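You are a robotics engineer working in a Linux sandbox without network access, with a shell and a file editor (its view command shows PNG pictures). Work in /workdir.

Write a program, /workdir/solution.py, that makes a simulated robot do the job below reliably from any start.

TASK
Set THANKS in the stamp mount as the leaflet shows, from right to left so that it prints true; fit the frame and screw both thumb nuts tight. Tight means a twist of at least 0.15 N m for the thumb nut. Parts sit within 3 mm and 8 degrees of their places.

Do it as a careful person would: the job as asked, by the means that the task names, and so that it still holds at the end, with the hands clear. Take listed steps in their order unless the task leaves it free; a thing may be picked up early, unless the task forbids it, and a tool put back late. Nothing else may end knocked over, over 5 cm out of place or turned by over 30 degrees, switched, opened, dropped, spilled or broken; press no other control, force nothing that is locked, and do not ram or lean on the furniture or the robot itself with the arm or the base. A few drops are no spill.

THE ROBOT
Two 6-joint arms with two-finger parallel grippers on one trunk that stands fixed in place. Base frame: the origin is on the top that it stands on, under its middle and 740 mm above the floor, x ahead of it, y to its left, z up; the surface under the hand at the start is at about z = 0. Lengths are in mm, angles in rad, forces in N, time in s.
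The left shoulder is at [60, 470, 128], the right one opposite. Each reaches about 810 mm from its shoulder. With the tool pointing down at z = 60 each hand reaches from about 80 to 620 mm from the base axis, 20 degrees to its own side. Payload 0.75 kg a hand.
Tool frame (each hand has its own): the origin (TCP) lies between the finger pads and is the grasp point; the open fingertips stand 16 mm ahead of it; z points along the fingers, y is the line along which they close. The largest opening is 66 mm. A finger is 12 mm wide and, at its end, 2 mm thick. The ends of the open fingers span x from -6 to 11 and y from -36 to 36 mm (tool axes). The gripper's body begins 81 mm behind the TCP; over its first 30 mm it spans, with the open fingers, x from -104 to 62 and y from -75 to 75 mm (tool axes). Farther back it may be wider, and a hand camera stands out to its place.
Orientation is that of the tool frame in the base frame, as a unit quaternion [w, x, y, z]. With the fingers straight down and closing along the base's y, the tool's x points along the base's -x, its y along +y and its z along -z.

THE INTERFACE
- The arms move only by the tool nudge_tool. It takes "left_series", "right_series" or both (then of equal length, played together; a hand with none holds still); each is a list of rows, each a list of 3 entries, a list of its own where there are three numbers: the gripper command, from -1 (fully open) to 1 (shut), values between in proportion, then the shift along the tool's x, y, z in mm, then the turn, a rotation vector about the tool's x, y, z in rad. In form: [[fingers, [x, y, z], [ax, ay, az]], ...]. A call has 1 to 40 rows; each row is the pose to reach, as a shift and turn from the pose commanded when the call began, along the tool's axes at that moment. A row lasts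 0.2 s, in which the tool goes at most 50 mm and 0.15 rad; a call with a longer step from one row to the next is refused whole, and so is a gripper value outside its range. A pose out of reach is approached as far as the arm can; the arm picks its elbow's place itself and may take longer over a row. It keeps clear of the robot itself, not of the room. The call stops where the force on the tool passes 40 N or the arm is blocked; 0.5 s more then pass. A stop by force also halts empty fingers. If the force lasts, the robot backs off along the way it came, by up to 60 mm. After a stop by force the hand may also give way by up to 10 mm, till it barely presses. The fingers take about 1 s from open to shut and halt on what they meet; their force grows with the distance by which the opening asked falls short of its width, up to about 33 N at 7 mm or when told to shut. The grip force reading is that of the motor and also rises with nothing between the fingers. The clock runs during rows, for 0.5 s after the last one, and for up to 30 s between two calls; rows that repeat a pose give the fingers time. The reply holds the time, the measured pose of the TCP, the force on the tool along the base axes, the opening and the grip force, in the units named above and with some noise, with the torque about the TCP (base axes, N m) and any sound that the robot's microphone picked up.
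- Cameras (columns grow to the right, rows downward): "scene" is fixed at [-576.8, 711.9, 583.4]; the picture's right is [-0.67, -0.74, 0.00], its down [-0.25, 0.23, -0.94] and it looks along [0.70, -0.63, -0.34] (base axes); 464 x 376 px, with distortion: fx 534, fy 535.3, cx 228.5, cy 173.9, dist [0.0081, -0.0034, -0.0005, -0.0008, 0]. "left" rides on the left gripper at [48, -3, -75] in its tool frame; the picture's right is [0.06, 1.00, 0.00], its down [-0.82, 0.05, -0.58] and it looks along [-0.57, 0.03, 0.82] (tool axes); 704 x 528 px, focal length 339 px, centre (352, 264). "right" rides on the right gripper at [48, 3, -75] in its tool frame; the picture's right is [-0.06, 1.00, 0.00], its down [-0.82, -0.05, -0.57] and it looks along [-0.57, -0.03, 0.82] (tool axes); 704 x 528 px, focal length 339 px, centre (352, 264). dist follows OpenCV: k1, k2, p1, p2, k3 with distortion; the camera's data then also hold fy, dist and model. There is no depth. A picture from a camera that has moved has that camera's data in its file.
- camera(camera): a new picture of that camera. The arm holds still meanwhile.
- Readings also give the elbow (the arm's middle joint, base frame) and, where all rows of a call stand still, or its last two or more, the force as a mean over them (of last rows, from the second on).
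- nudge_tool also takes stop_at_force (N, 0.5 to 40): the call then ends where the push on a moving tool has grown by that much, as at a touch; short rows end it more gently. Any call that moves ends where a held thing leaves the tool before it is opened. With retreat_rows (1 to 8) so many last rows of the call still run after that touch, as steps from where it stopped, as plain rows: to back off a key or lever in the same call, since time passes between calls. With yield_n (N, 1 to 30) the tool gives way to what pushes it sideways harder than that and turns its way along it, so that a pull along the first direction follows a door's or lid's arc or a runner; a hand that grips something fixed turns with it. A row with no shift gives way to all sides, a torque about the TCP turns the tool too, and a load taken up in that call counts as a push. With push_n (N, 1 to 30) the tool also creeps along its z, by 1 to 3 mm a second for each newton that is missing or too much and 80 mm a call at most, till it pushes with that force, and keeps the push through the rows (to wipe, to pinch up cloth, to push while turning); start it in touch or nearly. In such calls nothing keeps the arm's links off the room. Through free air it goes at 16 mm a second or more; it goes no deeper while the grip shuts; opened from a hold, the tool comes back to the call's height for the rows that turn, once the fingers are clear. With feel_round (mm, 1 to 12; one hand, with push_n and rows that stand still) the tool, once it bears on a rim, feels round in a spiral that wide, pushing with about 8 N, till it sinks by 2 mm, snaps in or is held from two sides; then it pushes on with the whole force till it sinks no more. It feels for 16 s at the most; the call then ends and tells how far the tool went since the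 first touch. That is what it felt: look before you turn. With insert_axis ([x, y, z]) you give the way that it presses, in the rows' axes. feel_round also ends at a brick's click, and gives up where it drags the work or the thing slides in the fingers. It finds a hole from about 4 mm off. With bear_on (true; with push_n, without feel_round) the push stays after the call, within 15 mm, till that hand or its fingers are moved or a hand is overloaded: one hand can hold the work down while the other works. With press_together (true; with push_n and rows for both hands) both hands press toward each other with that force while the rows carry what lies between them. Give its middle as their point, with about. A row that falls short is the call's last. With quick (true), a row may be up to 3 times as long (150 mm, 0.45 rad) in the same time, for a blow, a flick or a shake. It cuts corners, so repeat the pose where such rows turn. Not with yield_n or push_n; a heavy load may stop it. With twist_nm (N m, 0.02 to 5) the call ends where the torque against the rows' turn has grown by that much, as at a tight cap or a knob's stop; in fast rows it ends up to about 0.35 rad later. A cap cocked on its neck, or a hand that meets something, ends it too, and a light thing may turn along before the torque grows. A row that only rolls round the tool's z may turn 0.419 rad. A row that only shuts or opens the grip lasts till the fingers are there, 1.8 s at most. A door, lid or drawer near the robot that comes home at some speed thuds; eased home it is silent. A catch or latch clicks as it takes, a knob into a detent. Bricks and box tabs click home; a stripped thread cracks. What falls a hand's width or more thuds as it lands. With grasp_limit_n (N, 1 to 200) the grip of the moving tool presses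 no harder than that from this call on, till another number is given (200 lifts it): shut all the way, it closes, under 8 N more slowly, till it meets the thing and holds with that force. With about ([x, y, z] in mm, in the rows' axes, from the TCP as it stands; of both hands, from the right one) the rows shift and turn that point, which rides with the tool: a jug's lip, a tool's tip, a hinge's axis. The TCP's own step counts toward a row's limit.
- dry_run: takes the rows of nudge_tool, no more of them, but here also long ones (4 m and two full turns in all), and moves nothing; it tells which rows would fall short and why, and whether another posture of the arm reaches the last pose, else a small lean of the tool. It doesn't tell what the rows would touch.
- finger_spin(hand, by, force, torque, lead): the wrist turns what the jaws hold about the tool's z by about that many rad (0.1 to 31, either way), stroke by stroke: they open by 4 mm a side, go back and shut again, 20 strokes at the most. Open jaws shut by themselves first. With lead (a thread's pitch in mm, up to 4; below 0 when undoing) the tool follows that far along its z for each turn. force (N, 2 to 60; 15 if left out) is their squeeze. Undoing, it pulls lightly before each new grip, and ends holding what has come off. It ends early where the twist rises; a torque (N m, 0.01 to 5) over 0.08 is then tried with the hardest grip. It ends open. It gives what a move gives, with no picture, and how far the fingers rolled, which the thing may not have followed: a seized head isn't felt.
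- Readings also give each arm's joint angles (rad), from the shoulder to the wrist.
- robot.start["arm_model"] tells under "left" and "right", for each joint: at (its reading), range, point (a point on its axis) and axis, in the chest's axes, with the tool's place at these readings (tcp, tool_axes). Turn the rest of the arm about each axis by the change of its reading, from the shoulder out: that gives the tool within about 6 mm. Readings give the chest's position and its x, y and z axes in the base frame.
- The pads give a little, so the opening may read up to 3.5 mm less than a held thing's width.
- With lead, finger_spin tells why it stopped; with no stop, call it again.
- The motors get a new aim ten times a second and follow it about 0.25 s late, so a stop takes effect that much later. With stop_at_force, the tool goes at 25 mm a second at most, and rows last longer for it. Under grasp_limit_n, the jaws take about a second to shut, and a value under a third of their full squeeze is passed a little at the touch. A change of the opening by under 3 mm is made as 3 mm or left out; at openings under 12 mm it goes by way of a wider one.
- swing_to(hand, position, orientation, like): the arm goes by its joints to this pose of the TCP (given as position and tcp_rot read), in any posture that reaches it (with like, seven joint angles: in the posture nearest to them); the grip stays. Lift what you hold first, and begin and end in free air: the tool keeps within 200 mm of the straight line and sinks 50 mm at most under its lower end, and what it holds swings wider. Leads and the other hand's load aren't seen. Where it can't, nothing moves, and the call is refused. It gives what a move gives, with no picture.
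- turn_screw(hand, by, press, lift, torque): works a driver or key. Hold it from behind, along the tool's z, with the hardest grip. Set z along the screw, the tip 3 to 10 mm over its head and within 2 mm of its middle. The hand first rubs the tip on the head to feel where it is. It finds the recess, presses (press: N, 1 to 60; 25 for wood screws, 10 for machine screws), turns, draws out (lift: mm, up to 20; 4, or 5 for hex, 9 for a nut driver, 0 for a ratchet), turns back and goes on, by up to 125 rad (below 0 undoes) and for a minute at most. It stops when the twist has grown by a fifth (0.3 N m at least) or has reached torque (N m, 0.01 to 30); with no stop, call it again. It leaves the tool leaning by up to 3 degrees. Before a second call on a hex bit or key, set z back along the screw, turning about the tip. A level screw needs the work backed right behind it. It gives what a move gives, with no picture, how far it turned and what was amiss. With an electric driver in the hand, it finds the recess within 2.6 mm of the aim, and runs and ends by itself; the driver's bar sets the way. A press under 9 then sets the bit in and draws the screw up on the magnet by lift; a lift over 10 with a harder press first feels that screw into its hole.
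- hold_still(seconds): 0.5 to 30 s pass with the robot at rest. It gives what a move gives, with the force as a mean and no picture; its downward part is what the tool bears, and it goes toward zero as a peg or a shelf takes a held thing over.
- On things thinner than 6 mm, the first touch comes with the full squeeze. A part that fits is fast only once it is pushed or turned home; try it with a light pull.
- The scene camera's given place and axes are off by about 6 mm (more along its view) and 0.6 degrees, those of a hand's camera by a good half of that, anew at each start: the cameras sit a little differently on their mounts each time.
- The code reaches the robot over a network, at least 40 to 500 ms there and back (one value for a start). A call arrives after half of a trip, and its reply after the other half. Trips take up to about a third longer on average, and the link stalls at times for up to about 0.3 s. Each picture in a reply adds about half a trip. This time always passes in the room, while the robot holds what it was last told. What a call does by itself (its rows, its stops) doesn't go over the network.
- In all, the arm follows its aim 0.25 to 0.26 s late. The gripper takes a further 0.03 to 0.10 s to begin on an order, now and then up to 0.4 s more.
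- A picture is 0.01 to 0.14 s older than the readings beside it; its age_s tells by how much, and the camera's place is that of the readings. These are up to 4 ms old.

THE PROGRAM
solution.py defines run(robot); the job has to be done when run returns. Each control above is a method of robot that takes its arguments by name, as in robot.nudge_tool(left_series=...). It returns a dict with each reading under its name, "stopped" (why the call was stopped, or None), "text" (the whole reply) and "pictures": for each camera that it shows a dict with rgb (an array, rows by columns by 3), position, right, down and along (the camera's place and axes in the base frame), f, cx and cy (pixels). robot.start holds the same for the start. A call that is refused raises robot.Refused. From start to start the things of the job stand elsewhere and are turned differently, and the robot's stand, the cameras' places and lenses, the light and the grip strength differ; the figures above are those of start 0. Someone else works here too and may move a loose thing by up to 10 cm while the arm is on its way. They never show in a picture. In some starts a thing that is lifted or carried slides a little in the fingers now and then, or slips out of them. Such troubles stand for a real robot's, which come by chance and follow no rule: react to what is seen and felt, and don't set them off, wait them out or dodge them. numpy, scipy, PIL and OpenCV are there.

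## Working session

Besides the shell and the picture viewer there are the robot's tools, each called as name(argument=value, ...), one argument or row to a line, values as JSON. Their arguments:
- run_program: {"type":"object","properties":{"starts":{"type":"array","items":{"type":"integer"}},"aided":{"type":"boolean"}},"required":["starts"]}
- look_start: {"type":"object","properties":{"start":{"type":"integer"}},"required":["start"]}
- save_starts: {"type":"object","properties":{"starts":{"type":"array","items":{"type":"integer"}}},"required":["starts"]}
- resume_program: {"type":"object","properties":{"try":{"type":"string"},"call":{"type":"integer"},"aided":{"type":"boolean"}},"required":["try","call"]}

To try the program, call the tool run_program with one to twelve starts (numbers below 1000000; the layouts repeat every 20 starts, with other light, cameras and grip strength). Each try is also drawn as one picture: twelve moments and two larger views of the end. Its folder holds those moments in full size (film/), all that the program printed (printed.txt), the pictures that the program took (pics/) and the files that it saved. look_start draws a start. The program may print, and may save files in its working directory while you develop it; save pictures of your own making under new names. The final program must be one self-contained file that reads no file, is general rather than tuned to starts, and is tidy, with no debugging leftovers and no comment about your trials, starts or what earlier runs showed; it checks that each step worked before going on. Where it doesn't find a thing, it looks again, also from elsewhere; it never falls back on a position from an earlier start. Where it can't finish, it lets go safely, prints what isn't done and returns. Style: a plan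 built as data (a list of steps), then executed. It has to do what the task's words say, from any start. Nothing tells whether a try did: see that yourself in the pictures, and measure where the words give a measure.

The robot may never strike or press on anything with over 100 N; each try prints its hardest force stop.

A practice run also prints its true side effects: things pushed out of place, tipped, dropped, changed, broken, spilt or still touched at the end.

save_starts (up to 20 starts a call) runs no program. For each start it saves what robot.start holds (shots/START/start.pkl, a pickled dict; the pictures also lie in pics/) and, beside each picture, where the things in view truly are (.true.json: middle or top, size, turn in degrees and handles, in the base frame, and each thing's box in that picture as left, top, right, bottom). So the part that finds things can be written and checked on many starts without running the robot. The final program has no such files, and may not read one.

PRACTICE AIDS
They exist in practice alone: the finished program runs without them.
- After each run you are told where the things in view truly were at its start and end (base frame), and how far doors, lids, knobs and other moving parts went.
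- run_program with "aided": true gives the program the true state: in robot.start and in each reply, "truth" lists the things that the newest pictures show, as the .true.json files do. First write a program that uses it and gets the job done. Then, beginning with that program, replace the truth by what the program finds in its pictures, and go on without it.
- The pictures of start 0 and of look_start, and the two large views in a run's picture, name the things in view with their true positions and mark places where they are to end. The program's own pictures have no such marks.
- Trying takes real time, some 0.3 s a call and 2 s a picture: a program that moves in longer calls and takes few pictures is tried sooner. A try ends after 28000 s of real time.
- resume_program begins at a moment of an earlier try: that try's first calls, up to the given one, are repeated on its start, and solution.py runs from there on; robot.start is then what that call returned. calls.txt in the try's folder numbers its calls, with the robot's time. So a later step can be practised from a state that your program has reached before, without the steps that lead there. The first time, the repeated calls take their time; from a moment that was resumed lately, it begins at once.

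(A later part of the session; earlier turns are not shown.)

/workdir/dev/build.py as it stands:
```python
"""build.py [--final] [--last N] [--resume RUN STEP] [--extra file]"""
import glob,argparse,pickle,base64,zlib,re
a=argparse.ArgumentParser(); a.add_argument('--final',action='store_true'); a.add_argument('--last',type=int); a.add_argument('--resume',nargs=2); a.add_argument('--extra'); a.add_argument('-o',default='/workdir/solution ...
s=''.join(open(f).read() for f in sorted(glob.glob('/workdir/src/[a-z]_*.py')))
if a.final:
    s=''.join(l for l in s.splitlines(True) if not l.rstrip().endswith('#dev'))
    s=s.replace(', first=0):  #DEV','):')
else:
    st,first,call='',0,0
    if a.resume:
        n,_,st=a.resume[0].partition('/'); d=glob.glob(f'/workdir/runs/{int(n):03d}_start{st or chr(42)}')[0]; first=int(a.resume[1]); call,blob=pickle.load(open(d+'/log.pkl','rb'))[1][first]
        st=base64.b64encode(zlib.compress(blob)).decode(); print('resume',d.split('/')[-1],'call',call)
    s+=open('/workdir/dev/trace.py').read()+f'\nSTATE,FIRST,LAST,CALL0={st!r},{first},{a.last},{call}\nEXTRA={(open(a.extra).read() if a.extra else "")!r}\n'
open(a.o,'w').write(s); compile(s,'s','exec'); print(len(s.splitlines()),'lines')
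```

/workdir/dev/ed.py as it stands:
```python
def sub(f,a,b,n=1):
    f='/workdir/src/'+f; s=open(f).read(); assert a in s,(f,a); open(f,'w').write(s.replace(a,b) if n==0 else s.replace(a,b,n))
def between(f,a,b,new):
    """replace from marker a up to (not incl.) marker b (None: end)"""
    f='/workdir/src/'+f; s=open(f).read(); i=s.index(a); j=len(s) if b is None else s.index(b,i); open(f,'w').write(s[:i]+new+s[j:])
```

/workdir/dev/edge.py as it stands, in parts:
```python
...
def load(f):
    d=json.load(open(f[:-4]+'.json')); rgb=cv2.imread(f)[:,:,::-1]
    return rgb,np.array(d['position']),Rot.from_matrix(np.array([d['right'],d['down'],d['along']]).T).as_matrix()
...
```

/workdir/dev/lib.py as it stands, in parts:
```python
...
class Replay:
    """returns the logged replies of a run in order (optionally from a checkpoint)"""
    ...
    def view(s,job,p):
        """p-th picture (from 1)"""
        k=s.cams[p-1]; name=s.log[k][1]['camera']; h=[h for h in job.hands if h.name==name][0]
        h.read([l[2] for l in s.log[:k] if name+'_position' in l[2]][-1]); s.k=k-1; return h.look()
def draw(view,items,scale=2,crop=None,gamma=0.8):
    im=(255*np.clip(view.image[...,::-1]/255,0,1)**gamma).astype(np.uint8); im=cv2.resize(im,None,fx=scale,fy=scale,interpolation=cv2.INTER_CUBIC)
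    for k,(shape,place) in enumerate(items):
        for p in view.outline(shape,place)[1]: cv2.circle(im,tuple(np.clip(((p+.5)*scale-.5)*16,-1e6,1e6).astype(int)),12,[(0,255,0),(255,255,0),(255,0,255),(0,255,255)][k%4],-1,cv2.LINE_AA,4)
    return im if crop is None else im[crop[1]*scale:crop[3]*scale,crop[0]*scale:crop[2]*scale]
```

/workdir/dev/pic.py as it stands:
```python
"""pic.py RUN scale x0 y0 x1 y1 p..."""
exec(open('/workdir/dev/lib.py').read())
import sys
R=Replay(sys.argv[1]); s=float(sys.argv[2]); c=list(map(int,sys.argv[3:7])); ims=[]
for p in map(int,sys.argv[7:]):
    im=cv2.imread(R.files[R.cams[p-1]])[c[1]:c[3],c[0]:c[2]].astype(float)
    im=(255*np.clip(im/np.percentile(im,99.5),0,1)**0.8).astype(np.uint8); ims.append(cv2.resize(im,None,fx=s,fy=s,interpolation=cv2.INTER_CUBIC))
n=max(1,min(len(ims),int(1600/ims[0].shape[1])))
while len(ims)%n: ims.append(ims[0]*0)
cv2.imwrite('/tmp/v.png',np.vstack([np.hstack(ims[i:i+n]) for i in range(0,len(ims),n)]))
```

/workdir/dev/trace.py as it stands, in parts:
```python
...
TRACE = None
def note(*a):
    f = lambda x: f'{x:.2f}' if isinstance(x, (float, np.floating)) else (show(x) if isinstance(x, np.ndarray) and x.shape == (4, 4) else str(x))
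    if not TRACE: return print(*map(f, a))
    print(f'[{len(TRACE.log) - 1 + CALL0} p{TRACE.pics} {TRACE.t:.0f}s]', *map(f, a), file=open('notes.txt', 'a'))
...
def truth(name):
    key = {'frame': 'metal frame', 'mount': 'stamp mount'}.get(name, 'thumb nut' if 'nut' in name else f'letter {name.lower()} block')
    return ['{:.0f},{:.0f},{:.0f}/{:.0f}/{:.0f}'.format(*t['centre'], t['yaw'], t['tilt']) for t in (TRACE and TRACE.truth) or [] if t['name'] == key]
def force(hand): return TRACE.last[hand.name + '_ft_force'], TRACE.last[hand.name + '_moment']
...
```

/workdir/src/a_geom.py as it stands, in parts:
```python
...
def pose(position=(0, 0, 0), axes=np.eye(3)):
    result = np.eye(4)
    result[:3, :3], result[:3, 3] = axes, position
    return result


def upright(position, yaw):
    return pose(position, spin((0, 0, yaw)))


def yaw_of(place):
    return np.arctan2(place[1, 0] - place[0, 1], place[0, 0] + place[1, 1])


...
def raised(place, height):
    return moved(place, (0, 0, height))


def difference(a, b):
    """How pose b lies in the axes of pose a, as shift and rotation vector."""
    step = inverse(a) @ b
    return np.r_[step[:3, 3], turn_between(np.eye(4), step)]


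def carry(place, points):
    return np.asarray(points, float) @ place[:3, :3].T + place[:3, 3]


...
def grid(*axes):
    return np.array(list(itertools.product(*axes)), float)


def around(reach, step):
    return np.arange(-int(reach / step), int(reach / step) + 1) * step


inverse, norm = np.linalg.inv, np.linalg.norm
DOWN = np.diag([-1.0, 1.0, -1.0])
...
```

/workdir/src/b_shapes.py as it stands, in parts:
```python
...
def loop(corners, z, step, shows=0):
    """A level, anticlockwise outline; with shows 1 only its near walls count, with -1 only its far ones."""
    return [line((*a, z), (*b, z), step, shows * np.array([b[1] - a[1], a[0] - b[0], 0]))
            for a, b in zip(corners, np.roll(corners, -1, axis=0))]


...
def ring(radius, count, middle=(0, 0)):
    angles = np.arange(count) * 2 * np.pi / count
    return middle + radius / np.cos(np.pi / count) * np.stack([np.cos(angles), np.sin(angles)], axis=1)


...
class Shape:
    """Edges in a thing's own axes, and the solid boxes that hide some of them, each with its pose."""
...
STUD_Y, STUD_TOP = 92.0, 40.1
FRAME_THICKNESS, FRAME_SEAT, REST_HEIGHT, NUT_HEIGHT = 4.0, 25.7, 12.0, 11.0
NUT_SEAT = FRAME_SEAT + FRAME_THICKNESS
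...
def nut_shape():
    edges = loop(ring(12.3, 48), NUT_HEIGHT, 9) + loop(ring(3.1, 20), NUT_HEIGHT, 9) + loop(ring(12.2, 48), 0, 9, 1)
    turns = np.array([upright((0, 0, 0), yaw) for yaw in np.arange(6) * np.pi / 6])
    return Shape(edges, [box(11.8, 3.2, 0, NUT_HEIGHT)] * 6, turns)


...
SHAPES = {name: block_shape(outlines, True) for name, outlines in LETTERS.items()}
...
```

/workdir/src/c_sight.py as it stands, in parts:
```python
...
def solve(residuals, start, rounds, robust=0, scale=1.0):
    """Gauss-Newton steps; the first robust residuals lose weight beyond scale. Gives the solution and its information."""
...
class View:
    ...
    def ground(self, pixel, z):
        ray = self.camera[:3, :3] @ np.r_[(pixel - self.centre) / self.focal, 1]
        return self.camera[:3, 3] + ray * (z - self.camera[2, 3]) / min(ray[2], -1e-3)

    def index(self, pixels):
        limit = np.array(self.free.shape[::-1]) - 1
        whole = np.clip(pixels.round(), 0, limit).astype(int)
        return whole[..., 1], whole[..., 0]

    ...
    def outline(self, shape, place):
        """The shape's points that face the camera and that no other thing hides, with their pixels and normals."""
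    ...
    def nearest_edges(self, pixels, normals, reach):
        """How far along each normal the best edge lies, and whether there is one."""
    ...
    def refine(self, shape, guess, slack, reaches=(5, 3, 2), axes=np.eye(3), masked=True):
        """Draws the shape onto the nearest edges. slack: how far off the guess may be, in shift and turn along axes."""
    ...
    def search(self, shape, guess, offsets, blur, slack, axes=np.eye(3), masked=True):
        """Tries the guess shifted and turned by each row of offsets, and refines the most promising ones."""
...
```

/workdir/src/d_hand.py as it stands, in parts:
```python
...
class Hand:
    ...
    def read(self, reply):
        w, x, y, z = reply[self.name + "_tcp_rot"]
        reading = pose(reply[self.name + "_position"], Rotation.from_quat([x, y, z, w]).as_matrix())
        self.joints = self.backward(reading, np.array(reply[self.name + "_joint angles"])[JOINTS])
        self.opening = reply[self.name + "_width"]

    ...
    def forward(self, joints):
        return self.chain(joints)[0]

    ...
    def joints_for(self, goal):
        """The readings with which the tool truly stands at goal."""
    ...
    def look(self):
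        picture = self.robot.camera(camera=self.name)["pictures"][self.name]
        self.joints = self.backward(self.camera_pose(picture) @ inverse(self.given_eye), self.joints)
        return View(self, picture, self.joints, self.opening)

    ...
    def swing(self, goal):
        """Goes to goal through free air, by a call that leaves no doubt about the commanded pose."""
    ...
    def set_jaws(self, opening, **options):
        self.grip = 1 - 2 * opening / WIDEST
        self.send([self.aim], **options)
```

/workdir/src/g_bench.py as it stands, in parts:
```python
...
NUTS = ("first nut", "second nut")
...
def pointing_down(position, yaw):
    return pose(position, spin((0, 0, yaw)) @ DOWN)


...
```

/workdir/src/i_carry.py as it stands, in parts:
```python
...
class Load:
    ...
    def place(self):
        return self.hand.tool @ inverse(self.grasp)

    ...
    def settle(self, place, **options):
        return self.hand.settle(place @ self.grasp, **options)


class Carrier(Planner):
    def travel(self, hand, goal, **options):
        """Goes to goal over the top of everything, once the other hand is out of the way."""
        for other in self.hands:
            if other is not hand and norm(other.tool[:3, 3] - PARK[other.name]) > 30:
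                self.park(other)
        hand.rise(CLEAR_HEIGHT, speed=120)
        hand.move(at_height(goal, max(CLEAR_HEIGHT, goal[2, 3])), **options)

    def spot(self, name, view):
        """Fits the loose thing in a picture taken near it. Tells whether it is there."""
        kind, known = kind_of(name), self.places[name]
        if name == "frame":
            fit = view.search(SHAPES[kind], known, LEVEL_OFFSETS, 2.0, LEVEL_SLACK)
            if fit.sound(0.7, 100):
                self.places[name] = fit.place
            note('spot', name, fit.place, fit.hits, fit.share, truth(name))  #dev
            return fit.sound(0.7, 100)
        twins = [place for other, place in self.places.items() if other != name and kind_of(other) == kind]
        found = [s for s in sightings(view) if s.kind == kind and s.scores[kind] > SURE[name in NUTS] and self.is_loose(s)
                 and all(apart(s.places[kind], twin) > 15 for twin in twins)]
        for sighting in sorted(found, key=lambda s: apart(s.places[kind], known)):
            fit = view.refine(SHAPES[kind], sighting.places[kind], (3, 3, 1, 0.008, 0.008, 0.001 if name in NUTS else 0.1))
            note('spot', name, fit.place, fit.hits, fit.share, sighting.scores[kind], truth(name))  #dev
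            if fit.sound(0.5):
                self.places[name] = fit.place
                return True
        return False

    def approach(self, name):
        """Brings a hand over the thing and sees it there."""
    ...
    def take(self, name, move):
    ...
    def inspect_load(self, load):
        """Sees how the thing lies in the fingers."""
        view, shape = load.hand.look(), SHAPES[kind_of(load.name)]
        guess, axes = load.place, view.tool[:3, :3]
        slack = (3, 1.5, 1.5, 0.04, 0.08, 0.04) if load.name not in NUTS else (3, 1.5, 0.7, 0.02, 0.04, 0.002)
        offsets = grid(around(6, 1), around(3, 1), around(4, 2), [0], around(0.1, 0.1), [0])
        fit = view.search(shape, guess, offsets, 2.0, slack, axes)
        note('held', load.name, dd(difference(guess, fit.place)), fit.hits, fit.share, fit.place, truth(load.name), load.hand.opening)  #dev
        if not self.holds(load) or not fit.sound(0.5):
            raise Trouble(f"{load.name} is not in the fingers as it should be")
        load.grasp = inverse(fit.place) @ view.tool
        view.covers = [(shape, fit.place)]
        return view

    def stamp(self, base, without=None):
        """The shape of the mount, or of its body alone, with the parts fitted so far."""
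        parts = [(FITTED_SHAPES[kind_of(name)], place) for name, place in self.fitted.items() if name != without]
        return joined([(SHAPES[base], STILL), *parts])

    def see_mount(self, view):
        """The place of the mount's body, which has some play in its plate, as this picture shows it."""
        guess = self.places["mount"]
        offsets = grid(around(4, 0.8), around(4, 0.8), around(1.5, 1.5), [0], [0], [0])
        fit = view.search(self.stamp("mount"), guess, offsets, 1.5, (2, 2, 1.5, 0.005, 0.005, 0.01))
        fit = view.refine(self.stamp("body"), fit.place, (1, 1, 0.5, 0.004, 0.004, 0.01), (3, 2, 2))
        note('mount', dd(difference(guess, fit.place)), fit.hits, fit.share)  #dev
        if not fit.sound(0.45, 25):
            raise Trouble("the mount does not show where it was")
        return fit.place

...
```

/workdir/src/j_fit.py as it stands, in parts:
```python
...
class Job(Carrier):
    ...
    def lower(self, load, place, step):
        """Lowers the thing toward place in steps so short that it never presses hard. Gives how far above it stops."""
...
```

resume_program(
  try="013_start0",
  call=214,
  aided=true,
)

```text
start 0: the program ran to its end; ended at 575 s after 10 calls; force stops 0; side effects: type nut is still touched; picture: runs/014_start0/film.png
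truly, at the start (base frame, mm): letter t block middle [159.0, -1.0, 14.0], turned 92.0 degrees; letter h block middle [392.0, 15.0, 14.0], turned 175.0 degrees; letter a block middle [437.0, 14.0, 14.0], turned 64.0 degrees; letter n block middle [452.0, -166.0, 14.0], turned 43.0 degrees; letter k block middle [319.0, 167.0, 14.0], turned 24.0 degrees; letter s block middle [248.0, 73.0, 14.0], turned -71.0 degrees; metal frame middle [237.0, -70.0, 14.0], turned -90.0 degrees; thumb nut middle [433.0, -49.0, 6.0], turned 167.0 degrees; thumb nut middle [398.0, -317.0, 6.0], turned -98.0 degrees; letter o block middle [439.0, 60.0, 14.0], turned -94.0 degrees; stamp mount middle [335.0, -70.0, 20.0], turned -90.0 degrees; letter u block middle [435.0, -96.0, 14.0], turned -87.0 degrees; frame rest middle [237.0, -70.0, 6.0], turned -90.0 degrees; leaflet middle [616.0, -20.0, 133.0], turned -89.0 degrees; wooden rod middle [238.0, 436.0, 20.0], turned 90.0 degrees; yellow ribbon spool middle [442.0, 436.0, 42.0], turned 0.0 degrees
truly, at the end (base frame, mm): letter t block middle [336.0, -119.0, 32.0], turned -90.0 degrees; letter h block middle [336.0, -100.0, 32.0], turned -90.0 degrees; letter a block middle [336.0, -81.0, 32.0], turned -90.0 degrees; letter n block middle [336.0, -62.0, 32.0], turned -90.0 degrees; letter k block middle [336.0, -43.0, 32.0], turned -90.0 degrees; letter s block middle [336.0, -24.0, 32.0], turned -90.0 degrees; metal frame middle [336.0, -70.0, 28.0], turned 90.0 degrees; thumb nut middle [336.0, 21.0, 41.0], turned -11.0 degrees; stamp mount middle [336.0, -71.0, 20.0], turned -90.0 degrees; letter o block middle [439.0, 60.0, 14.0], turned -94.0 degrees; frame rest middle [237.0, -70.0, 6.0], turned -90.0 degrees; letter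 u block middle [435.0, -96.0, 14.0], turned -87.0 degrees; wooden rod middle [238.0, 436.0, 20.0], turned 90.0 degrees; rod rest middle [238.0, 433.0, 11.0], turned -90.0 degrees; leaflet middle [616.0, -20.0, 133.0], turned -89.0 degrees; yellow ribbon spool middle [442.0, 436.0, 42.0], turned 0.0 degrees
```

```bash
cd /workdir && cut -c1-1500 runs/014_start0/notes.txt | head -70; python3 dev/pic.py 14 2 230 100 480 400 1 2 3 4 5
```

```text
[200 p0 452s] REPLY finger_spin None ['fingers rolled: 5.323', 'strokes: 7']
[200 p0 452s] {'stopped': None, 'text': 'time_s: 452.0\nleft_position: [265.1, 339.7, 251.0]\nleft_tcp_rot: [-0.016, -0.012, 1.0, 0.01]\nleft_ft_force: [-0.4, 0.5, 0.2]\nleft_mean force: [-0.12, -0.19, -0.04]\nleft_moment: [0.01, -0.02, -0.03]\nleft_width: 65.8\nleft_grasp_force: 0.0\nleft_joint angles: [0.565, -0.354, 0.0, 1.857, 0.0, 1.679, 0.588]\nleft_elbow: [19.1, 496.0, 430.1]\nright_position: [329.9, 29.9, 49.2]\nright_tcp_rot: [-0.029, 0.838, 0.544, 0.043]\nright_ft_force: [-2.1, -2.5, -1.8]\nright_mean force: [-1.58, -2.38, -1.49]\nright_moment: [0.22, -0.11, -0.01]\nright_width: 58.6\nright_grasp_force: 0.0\nright_joint angles: [1.072, 0.771, 0.0, 0.977, 0.01, 1.286, 3.058]\nright_elbow: [181.0, -249.0, 301.0]\nchest position: [0.1, 0.1, 128.1]\nchest axes: [[1.0, 0.0, 0.0], [0.0, 1.0, 0.0], [0.0, 0.0, 1.0]]\nfingers rolled: 5.323\nstrokes: 7', 'time_s': 452.0, 'left_position': [265.1, 339.7, 251.0], 'left_tcp_rot': [-0.016, -0.012, 1.0, 0.01], 'left_ft_force': [-0.4, 0.5, 0.2], 'left_mean force': [-0.12, -0.19, -0.04], 'left_moment': [0.01, -0.02, -0.03], 'left_width': 65.8, 'left_grasp_force': 0.0, 'left_joint angles': [0.565, -0.354, 0.0, 1.857, 0.0, 1.679, 0.588], 'left_elbow': [19.1, 496.0, 430.1], 'right_position': [329.9, 29.9, 49.2], 'right_tcp_rot':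 [-0.029, 0.838, 0.544, 0.043], 'right_ft_force': [-2.1, -2.5, -1.8], 'right_mean force': [-1.58, -2.38, -1.49], 'right_moment': [0.22, -0.11, -0.01], 'right_width': 58.6, 'right_grasp_force': 0.0, 'right_joint a
[201 p1 452s] spin <334.3 19.0 46.3 y-115.7 t0.7,3.6> [1.07 0.77 0.97 0.01 1.29 3.06] 58.60 ([-2.1, -2.5, -1.8], [0.22, -0.11, -0.01]) ['433,-49,6/167/0', '336,22,41/21/0']
[202 p1 491s] REPLY finger_spin the arm has no room for the strokes ['fingers rolled: 0.384', 'strokes: 3', 'stopped: the arm has no room for the strokes']
[203 p2 491s] spin <331.8 22.0 47.5 y-82.6 t0.7,4.4> [1.08 0.77 0.98 0.02 1.27 2.48] 24.00 ([-0.7, -1.7, -0.8], [0.31, -0.13, 0.07]) ['433,-49,6/167/0', '333,21,42/3/2']
[204 p2 516s] REPLY finger_spin the arm has no room for the strokes ['fingers rolled: 0.209', 'strokes: 3', 'stopped: the arm has no room for the strokes']
[205 p3 516s] spin <334.8 19.9 47.2 y-115.9 t0.5,4.2> [1.07 0.77 0.98 0.02 1.28 3.06] 24.40 ([-6.5, -10.2, -0.4], [0.28, -0.24, 0.01]) ['433,-49,6/167/0', '334,21,41/-9/0']
[206 p3 542s] REPLY finger_spin the arm has no room for the strokes ['fingers rolled: 0.052', 'strokes: 3', 'stopped: the arm has no room for the strokes']
[207 p4 542s] spin <335.3 19.2 48.3 y-107.7 t0.9,4.0> [1.07 0.77 0.98 0.01 1.28 2.92] 24.80 ([-2.3, -2.7, -1.1], [-0.12, 0.04, 0.07]) ['433,-49,6/167/0', '335,21,41/-10/0']
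[208 p4 574s] REPLY finger_spin the arm has no room for the strokes ['fingers rolled: 0.052', 'strokes: 3', 'stopped: the arm has no room for the strokes']
[209 p5 574s] spin <335.9 19.0 52.3 y-100.0 t0.4,4.2> [1.07 0.77 0.97 0.02 1.29 2.78] 25.20 ([2.3, 5.1, 1.7], [-0.26, 0.15, 0.01]) ['433,-49,6/167/0', '336,21,41/-11/0']
[209 p5 574s] END cpu 0.43
```

View /tmp/v.png

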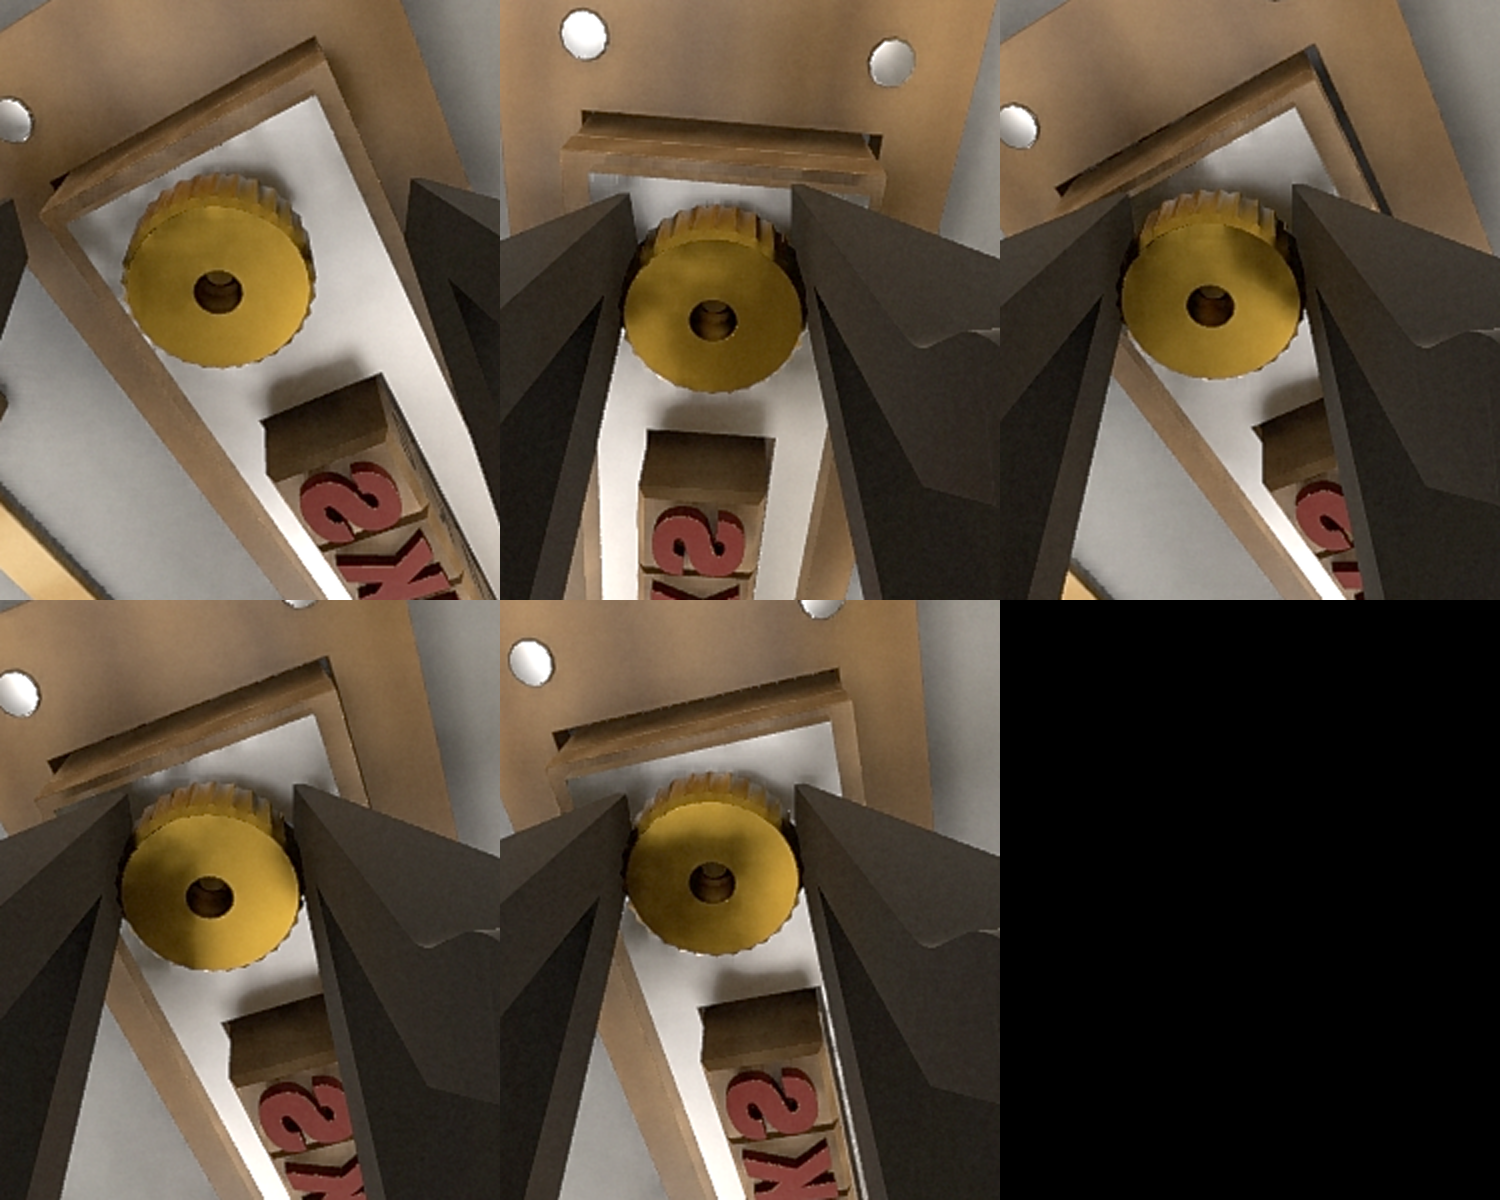

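```bash
cd /workdir
python3 - <<'E'
exec(open('/workdir/dev/ed.py').read())
sub('i_carry.py','(2, 2, 1.5, 0.005, 0.005, 0.01)','(2, 2, 1.5, 0.0005, 0.0005, 0.01)')
sub('i_carry.py','(1, 1, 0.5, 0.004, 0.004, 0.01), (3, 2, 2)','(1.5, 1.5, 0.7, 0.003, 0.003, 0.015), (5, 3, 2, 2)')
E
cat > /tmp/z.py <<'E'
exec(open('/workdir/dev/lib.py').read())
job=Replay('13').job(8); R=Replay('14'); ims=[]
for h in job.hands: h.robot=R
for p in (1,2,3,4,5):
    v=R.view(job,p); g=job.places['mount']@upright((0,92,35.7),0); v.covers=[(SHAPES['nut'],g)]
    m=job.see_mount(v); v.covers=[]
    g=m@upright((0,92,35.7),0)
    out=[]
    for r,z,shows in ((12.3,11,0),(3.1,11,0),(12.2,0,1)):
        pts,px,nr=v.outline(Shape(loop(ring(r,48),z,9,shows)),g); ok=v.free[v.index(px)]
        off,found=v.nearest_edges(px[ok],nr[ok],6); t=(px[ok]+off[:,None]*nr[ok])[found]
        q=np.array([carry(inverse(g),v.ground(x,g[2,3]+z)) for x in t])
        x,_=solve(lambda x:np.r_[(norm(q[:,:2]-x[:2],axis=1)-x[2])/0.15,x[:2]/(10 if z else .01)],(0,0,r),8,len(q))
        out.append(x.round(2))
    print(p,out, 'cam',carry(inverse(g),v.camera[:3,3]).round())
    if p in(1,2): ims.append(draw(v,[(job.stamp('mount'),m),(SHAPES['nut'],g)],3,(230,60,480,400),0.7))
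cv2.imwrite('/tmp/v.png',np.hstack(ims))
E
python3 /tmp/z.py
```

```text
mount (-0.4 1.1 -0.3 | 0.4 0.2 -0.3) 466 0.77
1 [array([ 0.01,  0.38, 12.18]), array([-0.03,  0.55,  3.24]), array([-0. ,  0. , 12.8])] cam [25. 37. 90.]
mount (-1.6 0.4 0.9 | 0.3 -0.7 0.5) 413 0.70
2 [array([-0.08,  0.41, 12.02]), array([-0.13,  0.44,  3.22]), array([-0.  ,  0.  , 12.86])] cam [ 0. 47. 90.]
mount (-0.5 0.4 1.0 | 0.1 0.1 0.7) 112 0.79
3 [array([ 0.46,  0.48, 12.  ]), array([0.38, 0.6 , 3.2 ]), array([-0.  ,  0.  , 12.89])] cam [28. 37. 90.]
mount (-0.6 -0.0 -0.1 | 0.1 0.1 0.5) 220 0.69
4 [array([ 0.76,  0.14, 12.15]), array([0.61, 0.36, 3.25]), array([-0.  ,  0.  , 12.63])] cam [22. 40. 93.]
mount (-0.2 0.3 -0.0 | 0.2 0.2 0.1) 388 0.73
5 [array([ 0.51,  0.21, 12.13]), array([0.39, 0.32, 3.27]), array([ 0.  ,  0.  , 12.85])] cam [15. 42. 96.]
```

View /tmp/v.png

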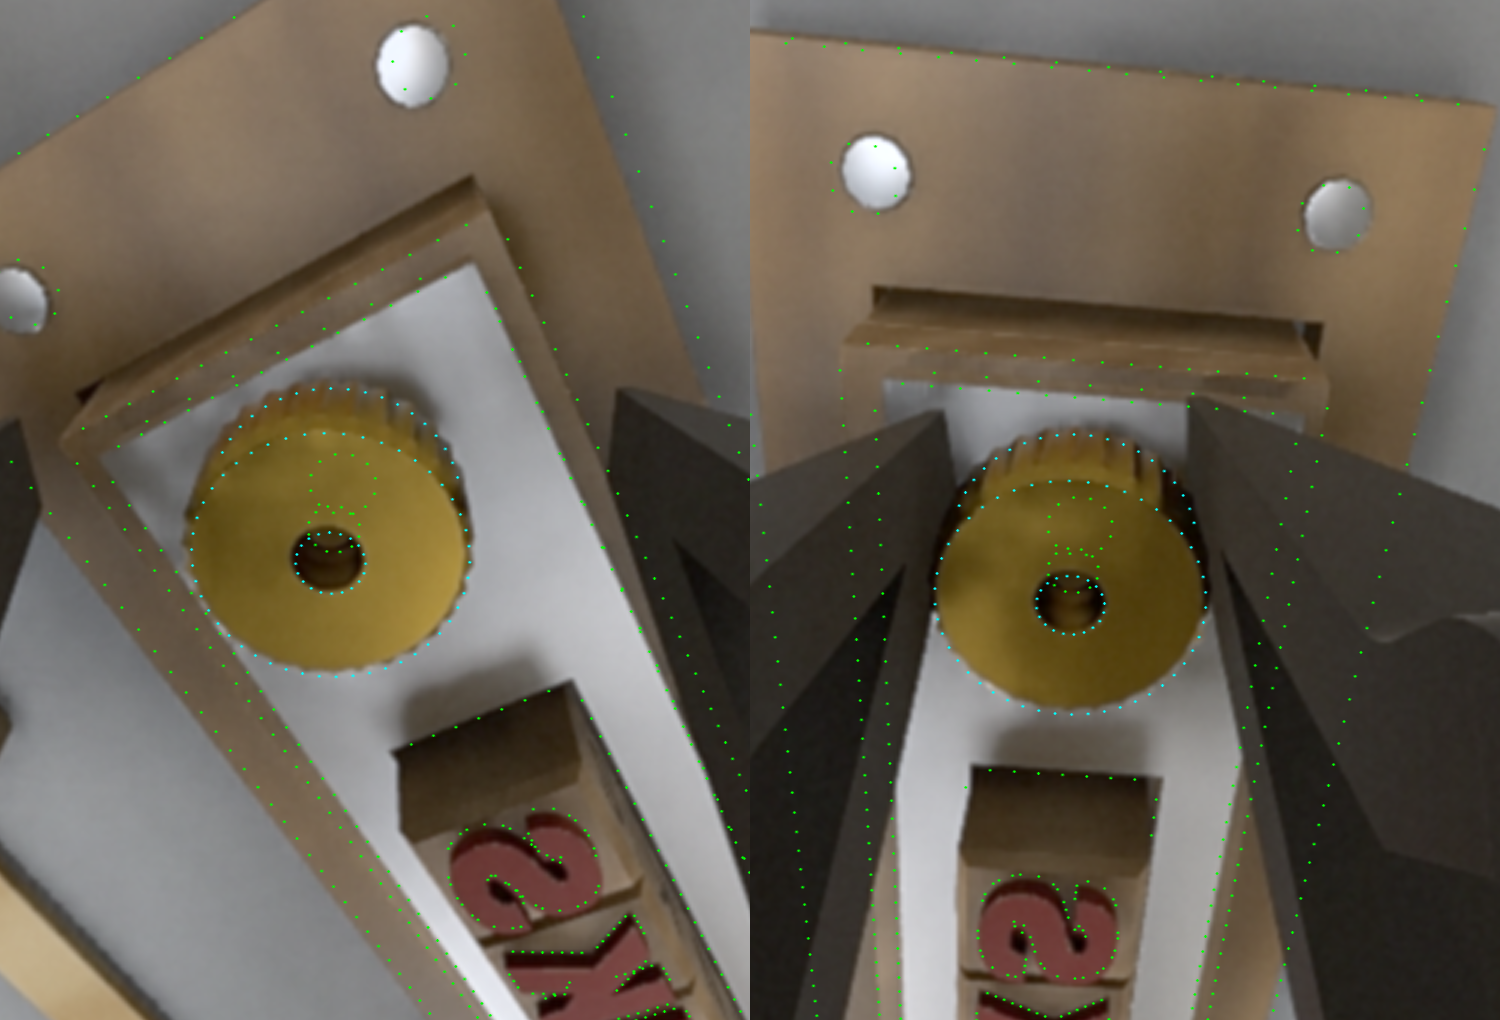

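```bash
cd /workdir && python3 - <<'E'
exec(open('/workdir/dev/ed.py').read())
between('i_carry.py','''        fit = view.refine(self.stamp("body")''','''        note('mount', dd''','''        offsets = grid(around(3, 0.5), around(1, 0.5), [0], [0], [0], around(0.02, 0.005))
        fit = view.search(self.stamp("body"), fit.place, offsets, 1.0, (1, 1, 0.7, 0.003, 0.003, 0.015))
''')
sub('b_shapes.py','loop(ring(12.3, 48), NUT_HEIGHT, 9) + loop(ring(3.1, 20), NUT_HEIGHT, 9) + loop(ring(12.2, 48), 0, 9, 1)','loop(ring(12.2, 48), NUT_HEIGHT, 9) + loop(ring(3.25, 20), NUT_HEIGHT, 9) + loop(ring(12.8, 48), 0, 9, 1)')
sub('i_carry.py','(3, 1.5, 0.7, 0.02, 0.04, 0.002)','(3, 1.5, 1.0, 0.004, 0.008, 0.002)')
sub('i_carry.py','''        offsets = grid(around(6, 1), around(3, 1), around(4, 2), [0], around(0.1, 0.1), [0])
''','''        offsets = grid(around(6, 1), around(3, 1), around(4, 2), [0], around(0.1 * (load.name not in NUTS), 0.1), [0])
''')
sub('i_carry.py','(3, 3, 1, 0.008, 0.008, 0.001 if name in NUTS else 0.1)','(3, 3, 0.2, 0.002, 0.002, 0.001) if name in NUTS else (3, 3, 1, 0.008, 0.008, 0.1)')
E
python3 /tmp/z.py
cat > dev/x_spin.py <<'E'
name='first nut'
move=job.approach(name); load=job.take(name,move); hand=h=load.hand
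mount=job.places['mount']; seat=move.seat
def rolled(tool,q):
    return tool@upright((0,0,0),q-hand.joints_for(tool)[5])
tool=rolled(mount@seat@load.grasp,-2.7); seat=pose(seat[:3,3],(inverse(mount)@tool@inverse(load.grasp))[:3,:3]); seat=upright(seat[:3,3],yaw_of(seat))
top = STUD_TOP - NUT_SEAT
above = lambda z: mount @ raised(seat, z)
job.travel(hand, above(0) @ load.grasp)
load.move(above(top + 26), speed=80)
mount = job.see_mount(job.inspect_load(load))
for k in range(5):
    load.move(above(top + 3), speed=40)
    mount = job.see_mount(job.inspect_load(load))
    gap=job.lower(load, above(0), 2.6); note('gap',gap)
    if gap<top-2: break
def roll(angle,step=0.41,**o):
    n=int(np.ceil(abs(angle)/step)); q0=h.joints[5]
    r=TRACE.nudge_tool(**{h.name+'_series':[[h.grip,[0,0,0],[0,0,angle*(k+1)/n]] for k in range(n)]},**o)
    h.read(r); h.aim=h.aim@upright((0,0,0),angle)
    note('roll',h.joints[5]-q0,h.tool,h.opening,force(h),r[h.name+'_grasp_force'],truth('nut')); return r
roll(5.4,twist_nm=0.15)
for k in range(9):
    h.set_jaws(35); roll(-2.7-h.joints[5])
    v=h.look(); g=mount@pose((*seat[:2,3],load.place[2,3])); v.covers=[(SHAPES['nut'],g)]; mount=job.see_mount(v); v.covers=[]
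    f=v.search(SHAPES['nut'],mount@pose((*seat[:2,3],load.place[2,3])),grid([0],[0],around(5,0.5),[0],[0],[0]),1.5,(0.1,0.1,3,.002,.002,.002))
    note('NUT',inverse(mount)@f.place,f.hits,f.share,truth('nut'))
    goal=rolled(pose(f.place[:3,3],(mount@seat)[:3,:3])@load.grip.grasp,-2.7)
    h.settle(goal,speed=30,within=(1.2,1.5,1)); h.set_jaws(0,grasp_limit_n=10)
    r=roll(5.4,twist_nm=0.1)
    if r['stopped']: break
E
python3 dev/build.py --resume 13/0 8 --extra dev/x_spin.py
```

```text
mount (-0.4 1.1 -0.4 | 0.4 0.2 -0.3) 470 0.77
1 [array([ 0.02,  0.38, 12.19]), array([-0.02,  0.55,  3.24]), array([-0.  ,  0.  , 12.81])] cam [25. 37. 90.]
mount (-1.5 0.7 1.1 | 0.3 -0.8 0.5) 429 0.72
2 [array([-0.1 ,  0.26, 11.98]), array([-0.17,  0.28,  3.2 ]), array([-0.  ,  0.  , 12.61])] cam [ 0. 47. 90.]
mount (-0.5 0.5 1.2 | 0.1 0.1 0.7) 118 0.83
3 [array([ 0.47,  0.38, 12.  ]), array([0.37, 0.51, 3.19]), array([-0. ,  0. , 12.8])] cam [28. 36. 90.]
mount (-0.6 -0.1 -0.2 | 0.1 0.1 0.5) 220 0.69
4 [array([ 0.76,  0.17, 12.15]), array([0.61, 0.39, 3.25]), array([-0.  ,  0.  , 12.68])] cam [22. 40. 93.]
mount (-0.2 0.1 -0.1 | 0.2 0.2 0.1) 395 0.74
5 [array([ 0.49,  0.28, 12.14]), array([0.37, 0.38, 3.28]), array([-0. ,  0. , 12.9])] cam [15. 42. 96.]
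resume 013_start0 call 199
1337 lines
```

resume_program(
  try="013_start0",
  call=199,
  aided=true,
)

```text
start 0: the program ran to its end; ended at 515 s after 68 calls; force stops 0; side effects: none; picture: runs/015_start0/film.png
truly, at the start (base frame, mm): letter t block middle [159.0, -1.0, 14.0], turned 92.0 degrees; letter h block middle [392.0, 15.0, 14.0], turned 175.0 degrees; letter a block middle [437.0, 14.0, 14.0], turned 64.0 degrees; letter n block middle [452.0, -166.0, 14.0], turned 43.0 degrees; letter k block middle [319.0, 167.0, 14.0], turned 24.0 degrees; letter s block middle [248.0, 73.0, 14.0], turned -71.0 degrees; metal frame middle [237.0, -70.0, 14.0], turned -90.0 degrees; thumb nut middle [433.0, -49.0, 6.0], turned 167.0 degrees; thumb nut middle [398.0, -317.0, 6.0], turned -98.0 degrees; letter o block middle [439.0, 60.0, 14.0], turned -94.0 degrees; stamp mount middle [335.0, -70.0, 20.0], turned -90.0 degrees; letter u block middle [435.0, -96.0, 14.0], turned -87.0 degrees; frame rest middle [237.0, -70.0, 6.0], turned -90.0 degrees; leaflet middle [616.0, -20.0, 133.0], turned -89.0 degrees; wooden rod middle [238.0, 436.0, 20.0], turned 90.0 degrees; yellow ribbon spool middle [442.0, 436.0, 42.0], turned 0.0 degrees
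truly, at the end (base frame, mm): letter t block middle [335.0, -117.0, 32.0], turned -90.0 degrees; letter h block middle [335.0, -98.0, 32.0], turned -90.0 degrees; letter a block middle [335.0, -79.0, 32.0], turned -90.0 degrees; letter n block middle [335.0, -60.0, 32.0], turned -90.0 degrees; letter k block middle [335.0, -42.0, 32.0], turned -90.0 degrees; letter s block middle [334.0, -21.0, 32.0], turned -90.0 degrees; metal frame middle [335.0, -70.0, 28.0], turned 90.0 degrees; thumb nut middle [334.0, 23.0, 35.0], turned 134.0 degrees; stamp mount middle [334.0, -69.0, 20.0], turned -90.0 degrees; letter o block middle [439.0, 60.0, 14.0], turned -94.0 degrees; letter u block middle [435.0, -96.0, 14.0], turned -87.0 degrees; frame rest middle [237.0, -70.0, 6.0], turned -90.0 degrees; wooden rod middle [238.0, 436.0, 20.0], turned 90.0 degrees; leaflet middle [616.0, -20.0, 133.0], turned -89.0 degrees; rod rest middle [238.0, 433.0, 11.0], turned -90.0 degrees; yellow ribbon spool middle [442.0, 436.0, 42.0], turned 0.0 degrees
```

```bash
cd /workdir && cut -c1-260 runs/015_start0/notes.txt | sed "s/'433,-49,6.167.0', //" | head -90
```

```text
[199 p0 0s] approach first nut right 0.00 <394.4 -322.1 20.0 y-0.0 t0.0,-0.1> direct
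[202 p1 370s] spot first nut <392.1 -321.9 -0.0 y0.0 t0.1,0.1> 63 0.72 0.72 ['398,-317,6/-98/0']
[205 p1 376s] take first nut (1.0 -0.7 1.0 | 0.2 -0.2 -0.0) 24.40 33.60
[210 p2 388s] held first nut (1.2 -0.8 -0.6 | -0.1 -0.1 0.0) 64 0.88 <334.5 19.2 64.7 y-145.1 t-0.0,-0.3> ['335,22,71/116/1'] 24.40
[210 p2 388s] mount (-0.6 1.5 -1.2 | -0.0 0.1 -0.3) 78 0.58
[212 p3 392s] held first nut (0.3 0.0 -0.4 | 0.0 -0.3 0.0) 68 0.93 <335.9 19.4 39.1 y-145.5 t0.4,0.3> ['337,23,46/115/1'] 24.40
[212 p3 392s] mount (1.1 3.2 1.6 | -0.0 -0.0 0.2) 84 0.88
[213 p3 396s]   lower (2.5 1.0 3.2 | 0.2 -0.6 0.2) [3.8, 6.8, 13.5] ['336,23,41/115/0']
[214 p3 397s]   lower (2.2 0.5 3.2 | 0.2 -0.3 0.2) [-2.6, -5.4, 10.8] ['336,23,41/115/0']
[214 p3 397s] gap 3.18
[215 p3 401s] roll 5.38 <335.2 20.1 52.8 y-93.2 t0.1,0.1> 24.20 ([2.7, 5.0, 12.8], [-0.49, 0.38, 0.03]) 32.80 ['336,23,40/165/0']
[217 p3 406s] roll -5.38 <335.6 20.4 46.0 y-145.6 t-0.1,-0.4> 35.20 ([-3.6, -6.5, 0.7], [-0.14, -0.01, -0.02]) 0.30 ['336,23,40/164/0']
[218 p4 406s] mount (1.7 2.1 0.6 | -0.0 -0.0 0.6) 62 0.54
[218 p4 406s] NUT <0.0 91.9 27.2 y0.0 t0.0,-0.0> 35 0.40 ['336,23,40/164/0']
[222 p4 418s] roll 5.38 <335.1 19.6 45.6 y-93.5 t-0.4,-0.1> 24.80 ([-9.0, -16.5, -0.2], [0.21, -0.09, 0.06]) 8.00 ['336,22,40/-137/0']
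[224 p4 423s] roll -5.37 <335.8 20.6 46.2 y-146.2 t-0.1,0.0> 34.80 ([-4.6, -7.3, -0.1], [0.09, -0.09, 0.0]) 0.10 ['336,22,40/-137/0']
[225 p5 423s] mount (1.6 0.4 1.8 | 0.0 0.0 0.3) 72 0.65
[225 p5 423s] NUT <-0.3 92.1 33.0 y-0.0 t-0.1,-0.0> 58 0.66 ['336,22,40/-137/0']
[229 p5 433s] roll 5.39 <335.9 20.0 55.9 y-94.0 t0.1,0.5> 24.80 ([3.6, 8.7, 0.5], [-0.27, 0.18, 0.02]) 8.70 ['337,23,39/-77/1']
[231 p5 438s] roll -5.38 <338.3 19.9 57.5 y-146.3 t0.4,0.7> 34.80 ([4.7, 10.5, 1.4], [-0.19, 0.04, -0.01]) 0.00 ['336,23,39/-77/0']
[232 p6 438s] mount (0.7 1.6 -2.3 | 0.0 -0.1 0.3) 74 0.80
[232 p6 438s] NUT <-0.1 92.1 35.2 y-0.0 t0.0,0.0> 75 0.85 ['336,23,39/-77/0']
[235 p6 448s] roll 5.39 <333.8 18.3 52.3 y-93.7 t0.2,-0.0> 24.80 ([-5.5, -10.0, 0.0], [0.32, -0.17, 0.03]) 8.70 ['335,23,38/-20/0']
[237 p6 452s] roll -5.38 <334.2 19.2 53.5 y-145.7 t0.4,-0.1> 34.80 ([-1.8, -3.2, -0.7], [-0.07, 0.0, 0.0]) 0.10 ['335,23,38/-20/0']
[238 p7 452s] mount (0.9 1.6 -0.3 | 0.0 0.0 0.2) 76 0.67
[238 p7 452s] NUT <-0.2 92.2 34.6 y0.0 t-0.1,0.0> 32 0.36 ['335,23,38/-20/0']
[243 p7 462s] settle off (0.2 0.7 1.2 | 0.1 0.3 0.0)
[245 p7 468s] roll 5.38 <335.5 20.0 50.5 y-93.6 t-0.2,0.1> 24.80 ([-3.9, -6.9, -1.1], [0.29, -0.03, 0.0]) 8.10 ['336,22,37/43/0']
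[247 p7 473s] roll -5.38 <336.6 18.5 49.1 y-146.1 t-0.1,-0.3> 34.80 ([2.5, 2.8, 1.6], [-0.12, 0.14, -0.01]) 0.10 ['336,21,37/42/0']
[248 p8 473s] mount (1.4 -0.1 0.5 | -0.0 -0.0 0.4) 73 0.74
[248 p8 473s] NUT <-0.2 92.1 31.4 y0.0 t-0.1,0.0> 64 0.72 ['336,21,37/42/0']
[252 p8 483s] roll 5.39 <335.3 16.4 51.3 y-94.1 t-0.1,0.1> 25.20 ([1.2, 2.9, -0.6], [0.3, -0.13, 0.02]) 9.60 ['336,21,38/96/0']
[254 p8 488s] roll -5.38 <337.0 16.1 53.2 y-146.3 t0.2,0.1> 35.00 ([5.5, 10.9, -1.1], [-0.23, 0.05, 0.0]) 0.10 ['336,21,36/96/0']
[255 p9 488s] mount (1.8 -0.1 2.1 | -0.0 -0.1 0.5) 74 0.75
[255 p9 488s] NUT <-0.3 92.2 29.5 y0.0 t-0.1,0.0> 60 0.68 ['336,21,36/96/0']
[260 p9 500s] roll 5.39 <334.3 17.0 50.7 y-93.7 t0.0,0.1> 25.60 ([7.5, 13.2, -0.6], [0.0, -0.08, 0.05]) 7.70 ['335,21,36/149/0']
[262 p9 505s] roll -5.38 <334.6 16.6 53.8 y-145.9 t0.2,0.1> 34.40 ([3.6, 7.0, -1.7], [0.03, -0.11, 0.02]) 0.10 ['335,21,35/148/0']
[263 p10 505s] mount (1.2 2.1 0.2 | 0.0 -0.0 0.3) 66 0.62
[263 p10 505s] NUT <0.0 92.0 34.5 y-0.0 t0.0,0.0> 32 0.36 ['335,21,35/148/0']
[267 p10 515s] REPLY nudge_tool stopped in row 6 (right hand): the torque grew by the amount asked; the commanded pose is now the measured one ['stopped in row 6 (right hand): the torque grew by the amount asked; the commanded pose is now the measured one']
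[267 p10 515s] roll 1.90 <345.9 7.9 53.4 y105.2 t0.1,-1.8> 1.80 ([2.0, 4.0, 1.0], [-0.26, 0.07, 0.02]) 0.00 ['334,23,35/134/0']
[267 p10 515s] END cpu 12.63
```

```bash
cd /workdir
grep -n "" runs/015_start0/calls.txt | tail -8 | cut -c1-200
cat > dev/x_spin.py <<'E'
h=job.hands[1]; h.read(TRACE.start); h.swing(h.tool)
def roll(angle,step=0.41,hold=0,**o):
    n=int(np.ceil(abs(angle)/step)); q0=h.joints[5]
    r=TRACE.nudge_tool(**{h.name+'_series':[[h.grip,[0,0,0],[0,0,angle*min(1,(k+1)/n)]] for k in range(n+hold)]},**o)
    h.read(r); h.aim=h.aim@upright((0,0,0),angle)
    note('roll',round(h.joints[5],4),'lag',str(round(difference(h.forward(h.joints),h.aim)[5],4)),h.tool,h.opening,force(h),r[h.name+'_grasp_force'],truth('nut')[-1],truth('mount')); return r
h.settle(pointing_down((h.tool[0,3],h.tool[1,3],50),yaw_of(h.tool@pose(axes=DOWN))),speed=30)
h.set_jaws(0,grasp_limit_n=200)
for k in range(40): roll(0.025,hold=2)
E
python3 dev/build.py --resume 13/0 8 --extra dev/x_spin.py
```

```text
260:260 500.3 s nudge_tool
261:261 501.6 s nudge_tool
262:262 505.2 s nudge_tool
263:263 505.6 s camera
264:264 508.8 s nudge_tool
265:265 510.2 s nudge_tool
266:266 511.9 s nudge_tool
267:267 514.9 s nudge_tool
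resume 013_start0 call 199
1337 lines
```

resume_program(
  try="015_start0",
  call=263,
  aided=true,
)

```text
start 0: the program ran to its end; ended at 572 s after 45 calls; force stops 0; side effects: type nut is still touched; picture: runs/016_start0/film.png
truly, at the start (base frame, mm): letter t block middle [159.0, -1.0, 14.0], turned 92.0 degrees; letter h block middle [392.0, 15.0, 14.0], turned 175.0 degrees; letter a block middle [437.0, 14.0, 14.0], turned 64.0 degrees; letter n block middle [452.0, -166.0, 14.0], turned 43.0 degrees; letter k block middle [319.0, 167.0, 14.0], turned 24.0 degrees; letter s block middle [248.0, 73.0, 14.0], turned -71.0 degrees; metal frame middle [237.0, -70.0, 14.0], turned -90.0 degrees; thumb nut middle [433.0, -49.0, 6.0], turned 167.0 degrees; thumb nut middle [398.0, -317.0, 6.0], turned -98.0 degrees; letter o block middle [439.0, 60.0, 14.0], turned -94.0 degrees; stamp mount middle [335.0, -70.0, 20.0], turned -90.0 degrees; letter u block middle [435.0, -96.0, 14.0], turned -87.0 degrees; frame rest middle [237.0, -70.0, 6.0], turned -90.0 degrees; leaflet middle [616.0, -20.0, 133.0], turned -89.0 degrees; wooden rod middle [238.0, 436.0, 20.0], turned 90.0 degrees; yellow ribbon spool middle [442.0, 436.0, 42.0], turned 0.0 degrees
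truly, at the end (base frame, mm): letter t block middle [335.0, -120.0, 34.0], turned -90.0 degrees; letter h block middle [335.0, -101.0, 34.0], turned -90.0 degrees; letter a block middle [335.0, -82.0, 35.0], turned -90.0 degrees; letter n block middle [335.0, -63.0, 35.0], turned -90.0 degrees; letter k block middle [335.0, -44.0, 36.0], turned -90.0 degrees; letter s block middle [335.0, -24.0, 36.0], turned -91.0 degrees; metal frame middle [335.0, -72.0, 31.0], turned 90.0 degrees; thumb nut middle [433.0, -49.0, 6.0], turned 167.0 degrees; thumb nut middle [336.0, 20.0, 41.0], turned 97.0 degrees; stamp mount middle [335.0, -71.0, 23.0], turned -91.0 degrees; letter o block middle [439.0, 60.0, 14.0], turned -94.0 degrees; frame rest middle [237.0, -70.0, 6.0], turned -90.0 degrees; letter u block middle [435.0, -96.0, 14.0], turned -87.0 degrees; wooden rod middle [238.0, 436.0, 20.0], turned 90.0 degrees; rod rest middle [238.0, 433.0, 11.0], turned -90.0 degrees; leaflet middle [616.0, -20.0, 133.0], turned -89.0 degrees
```

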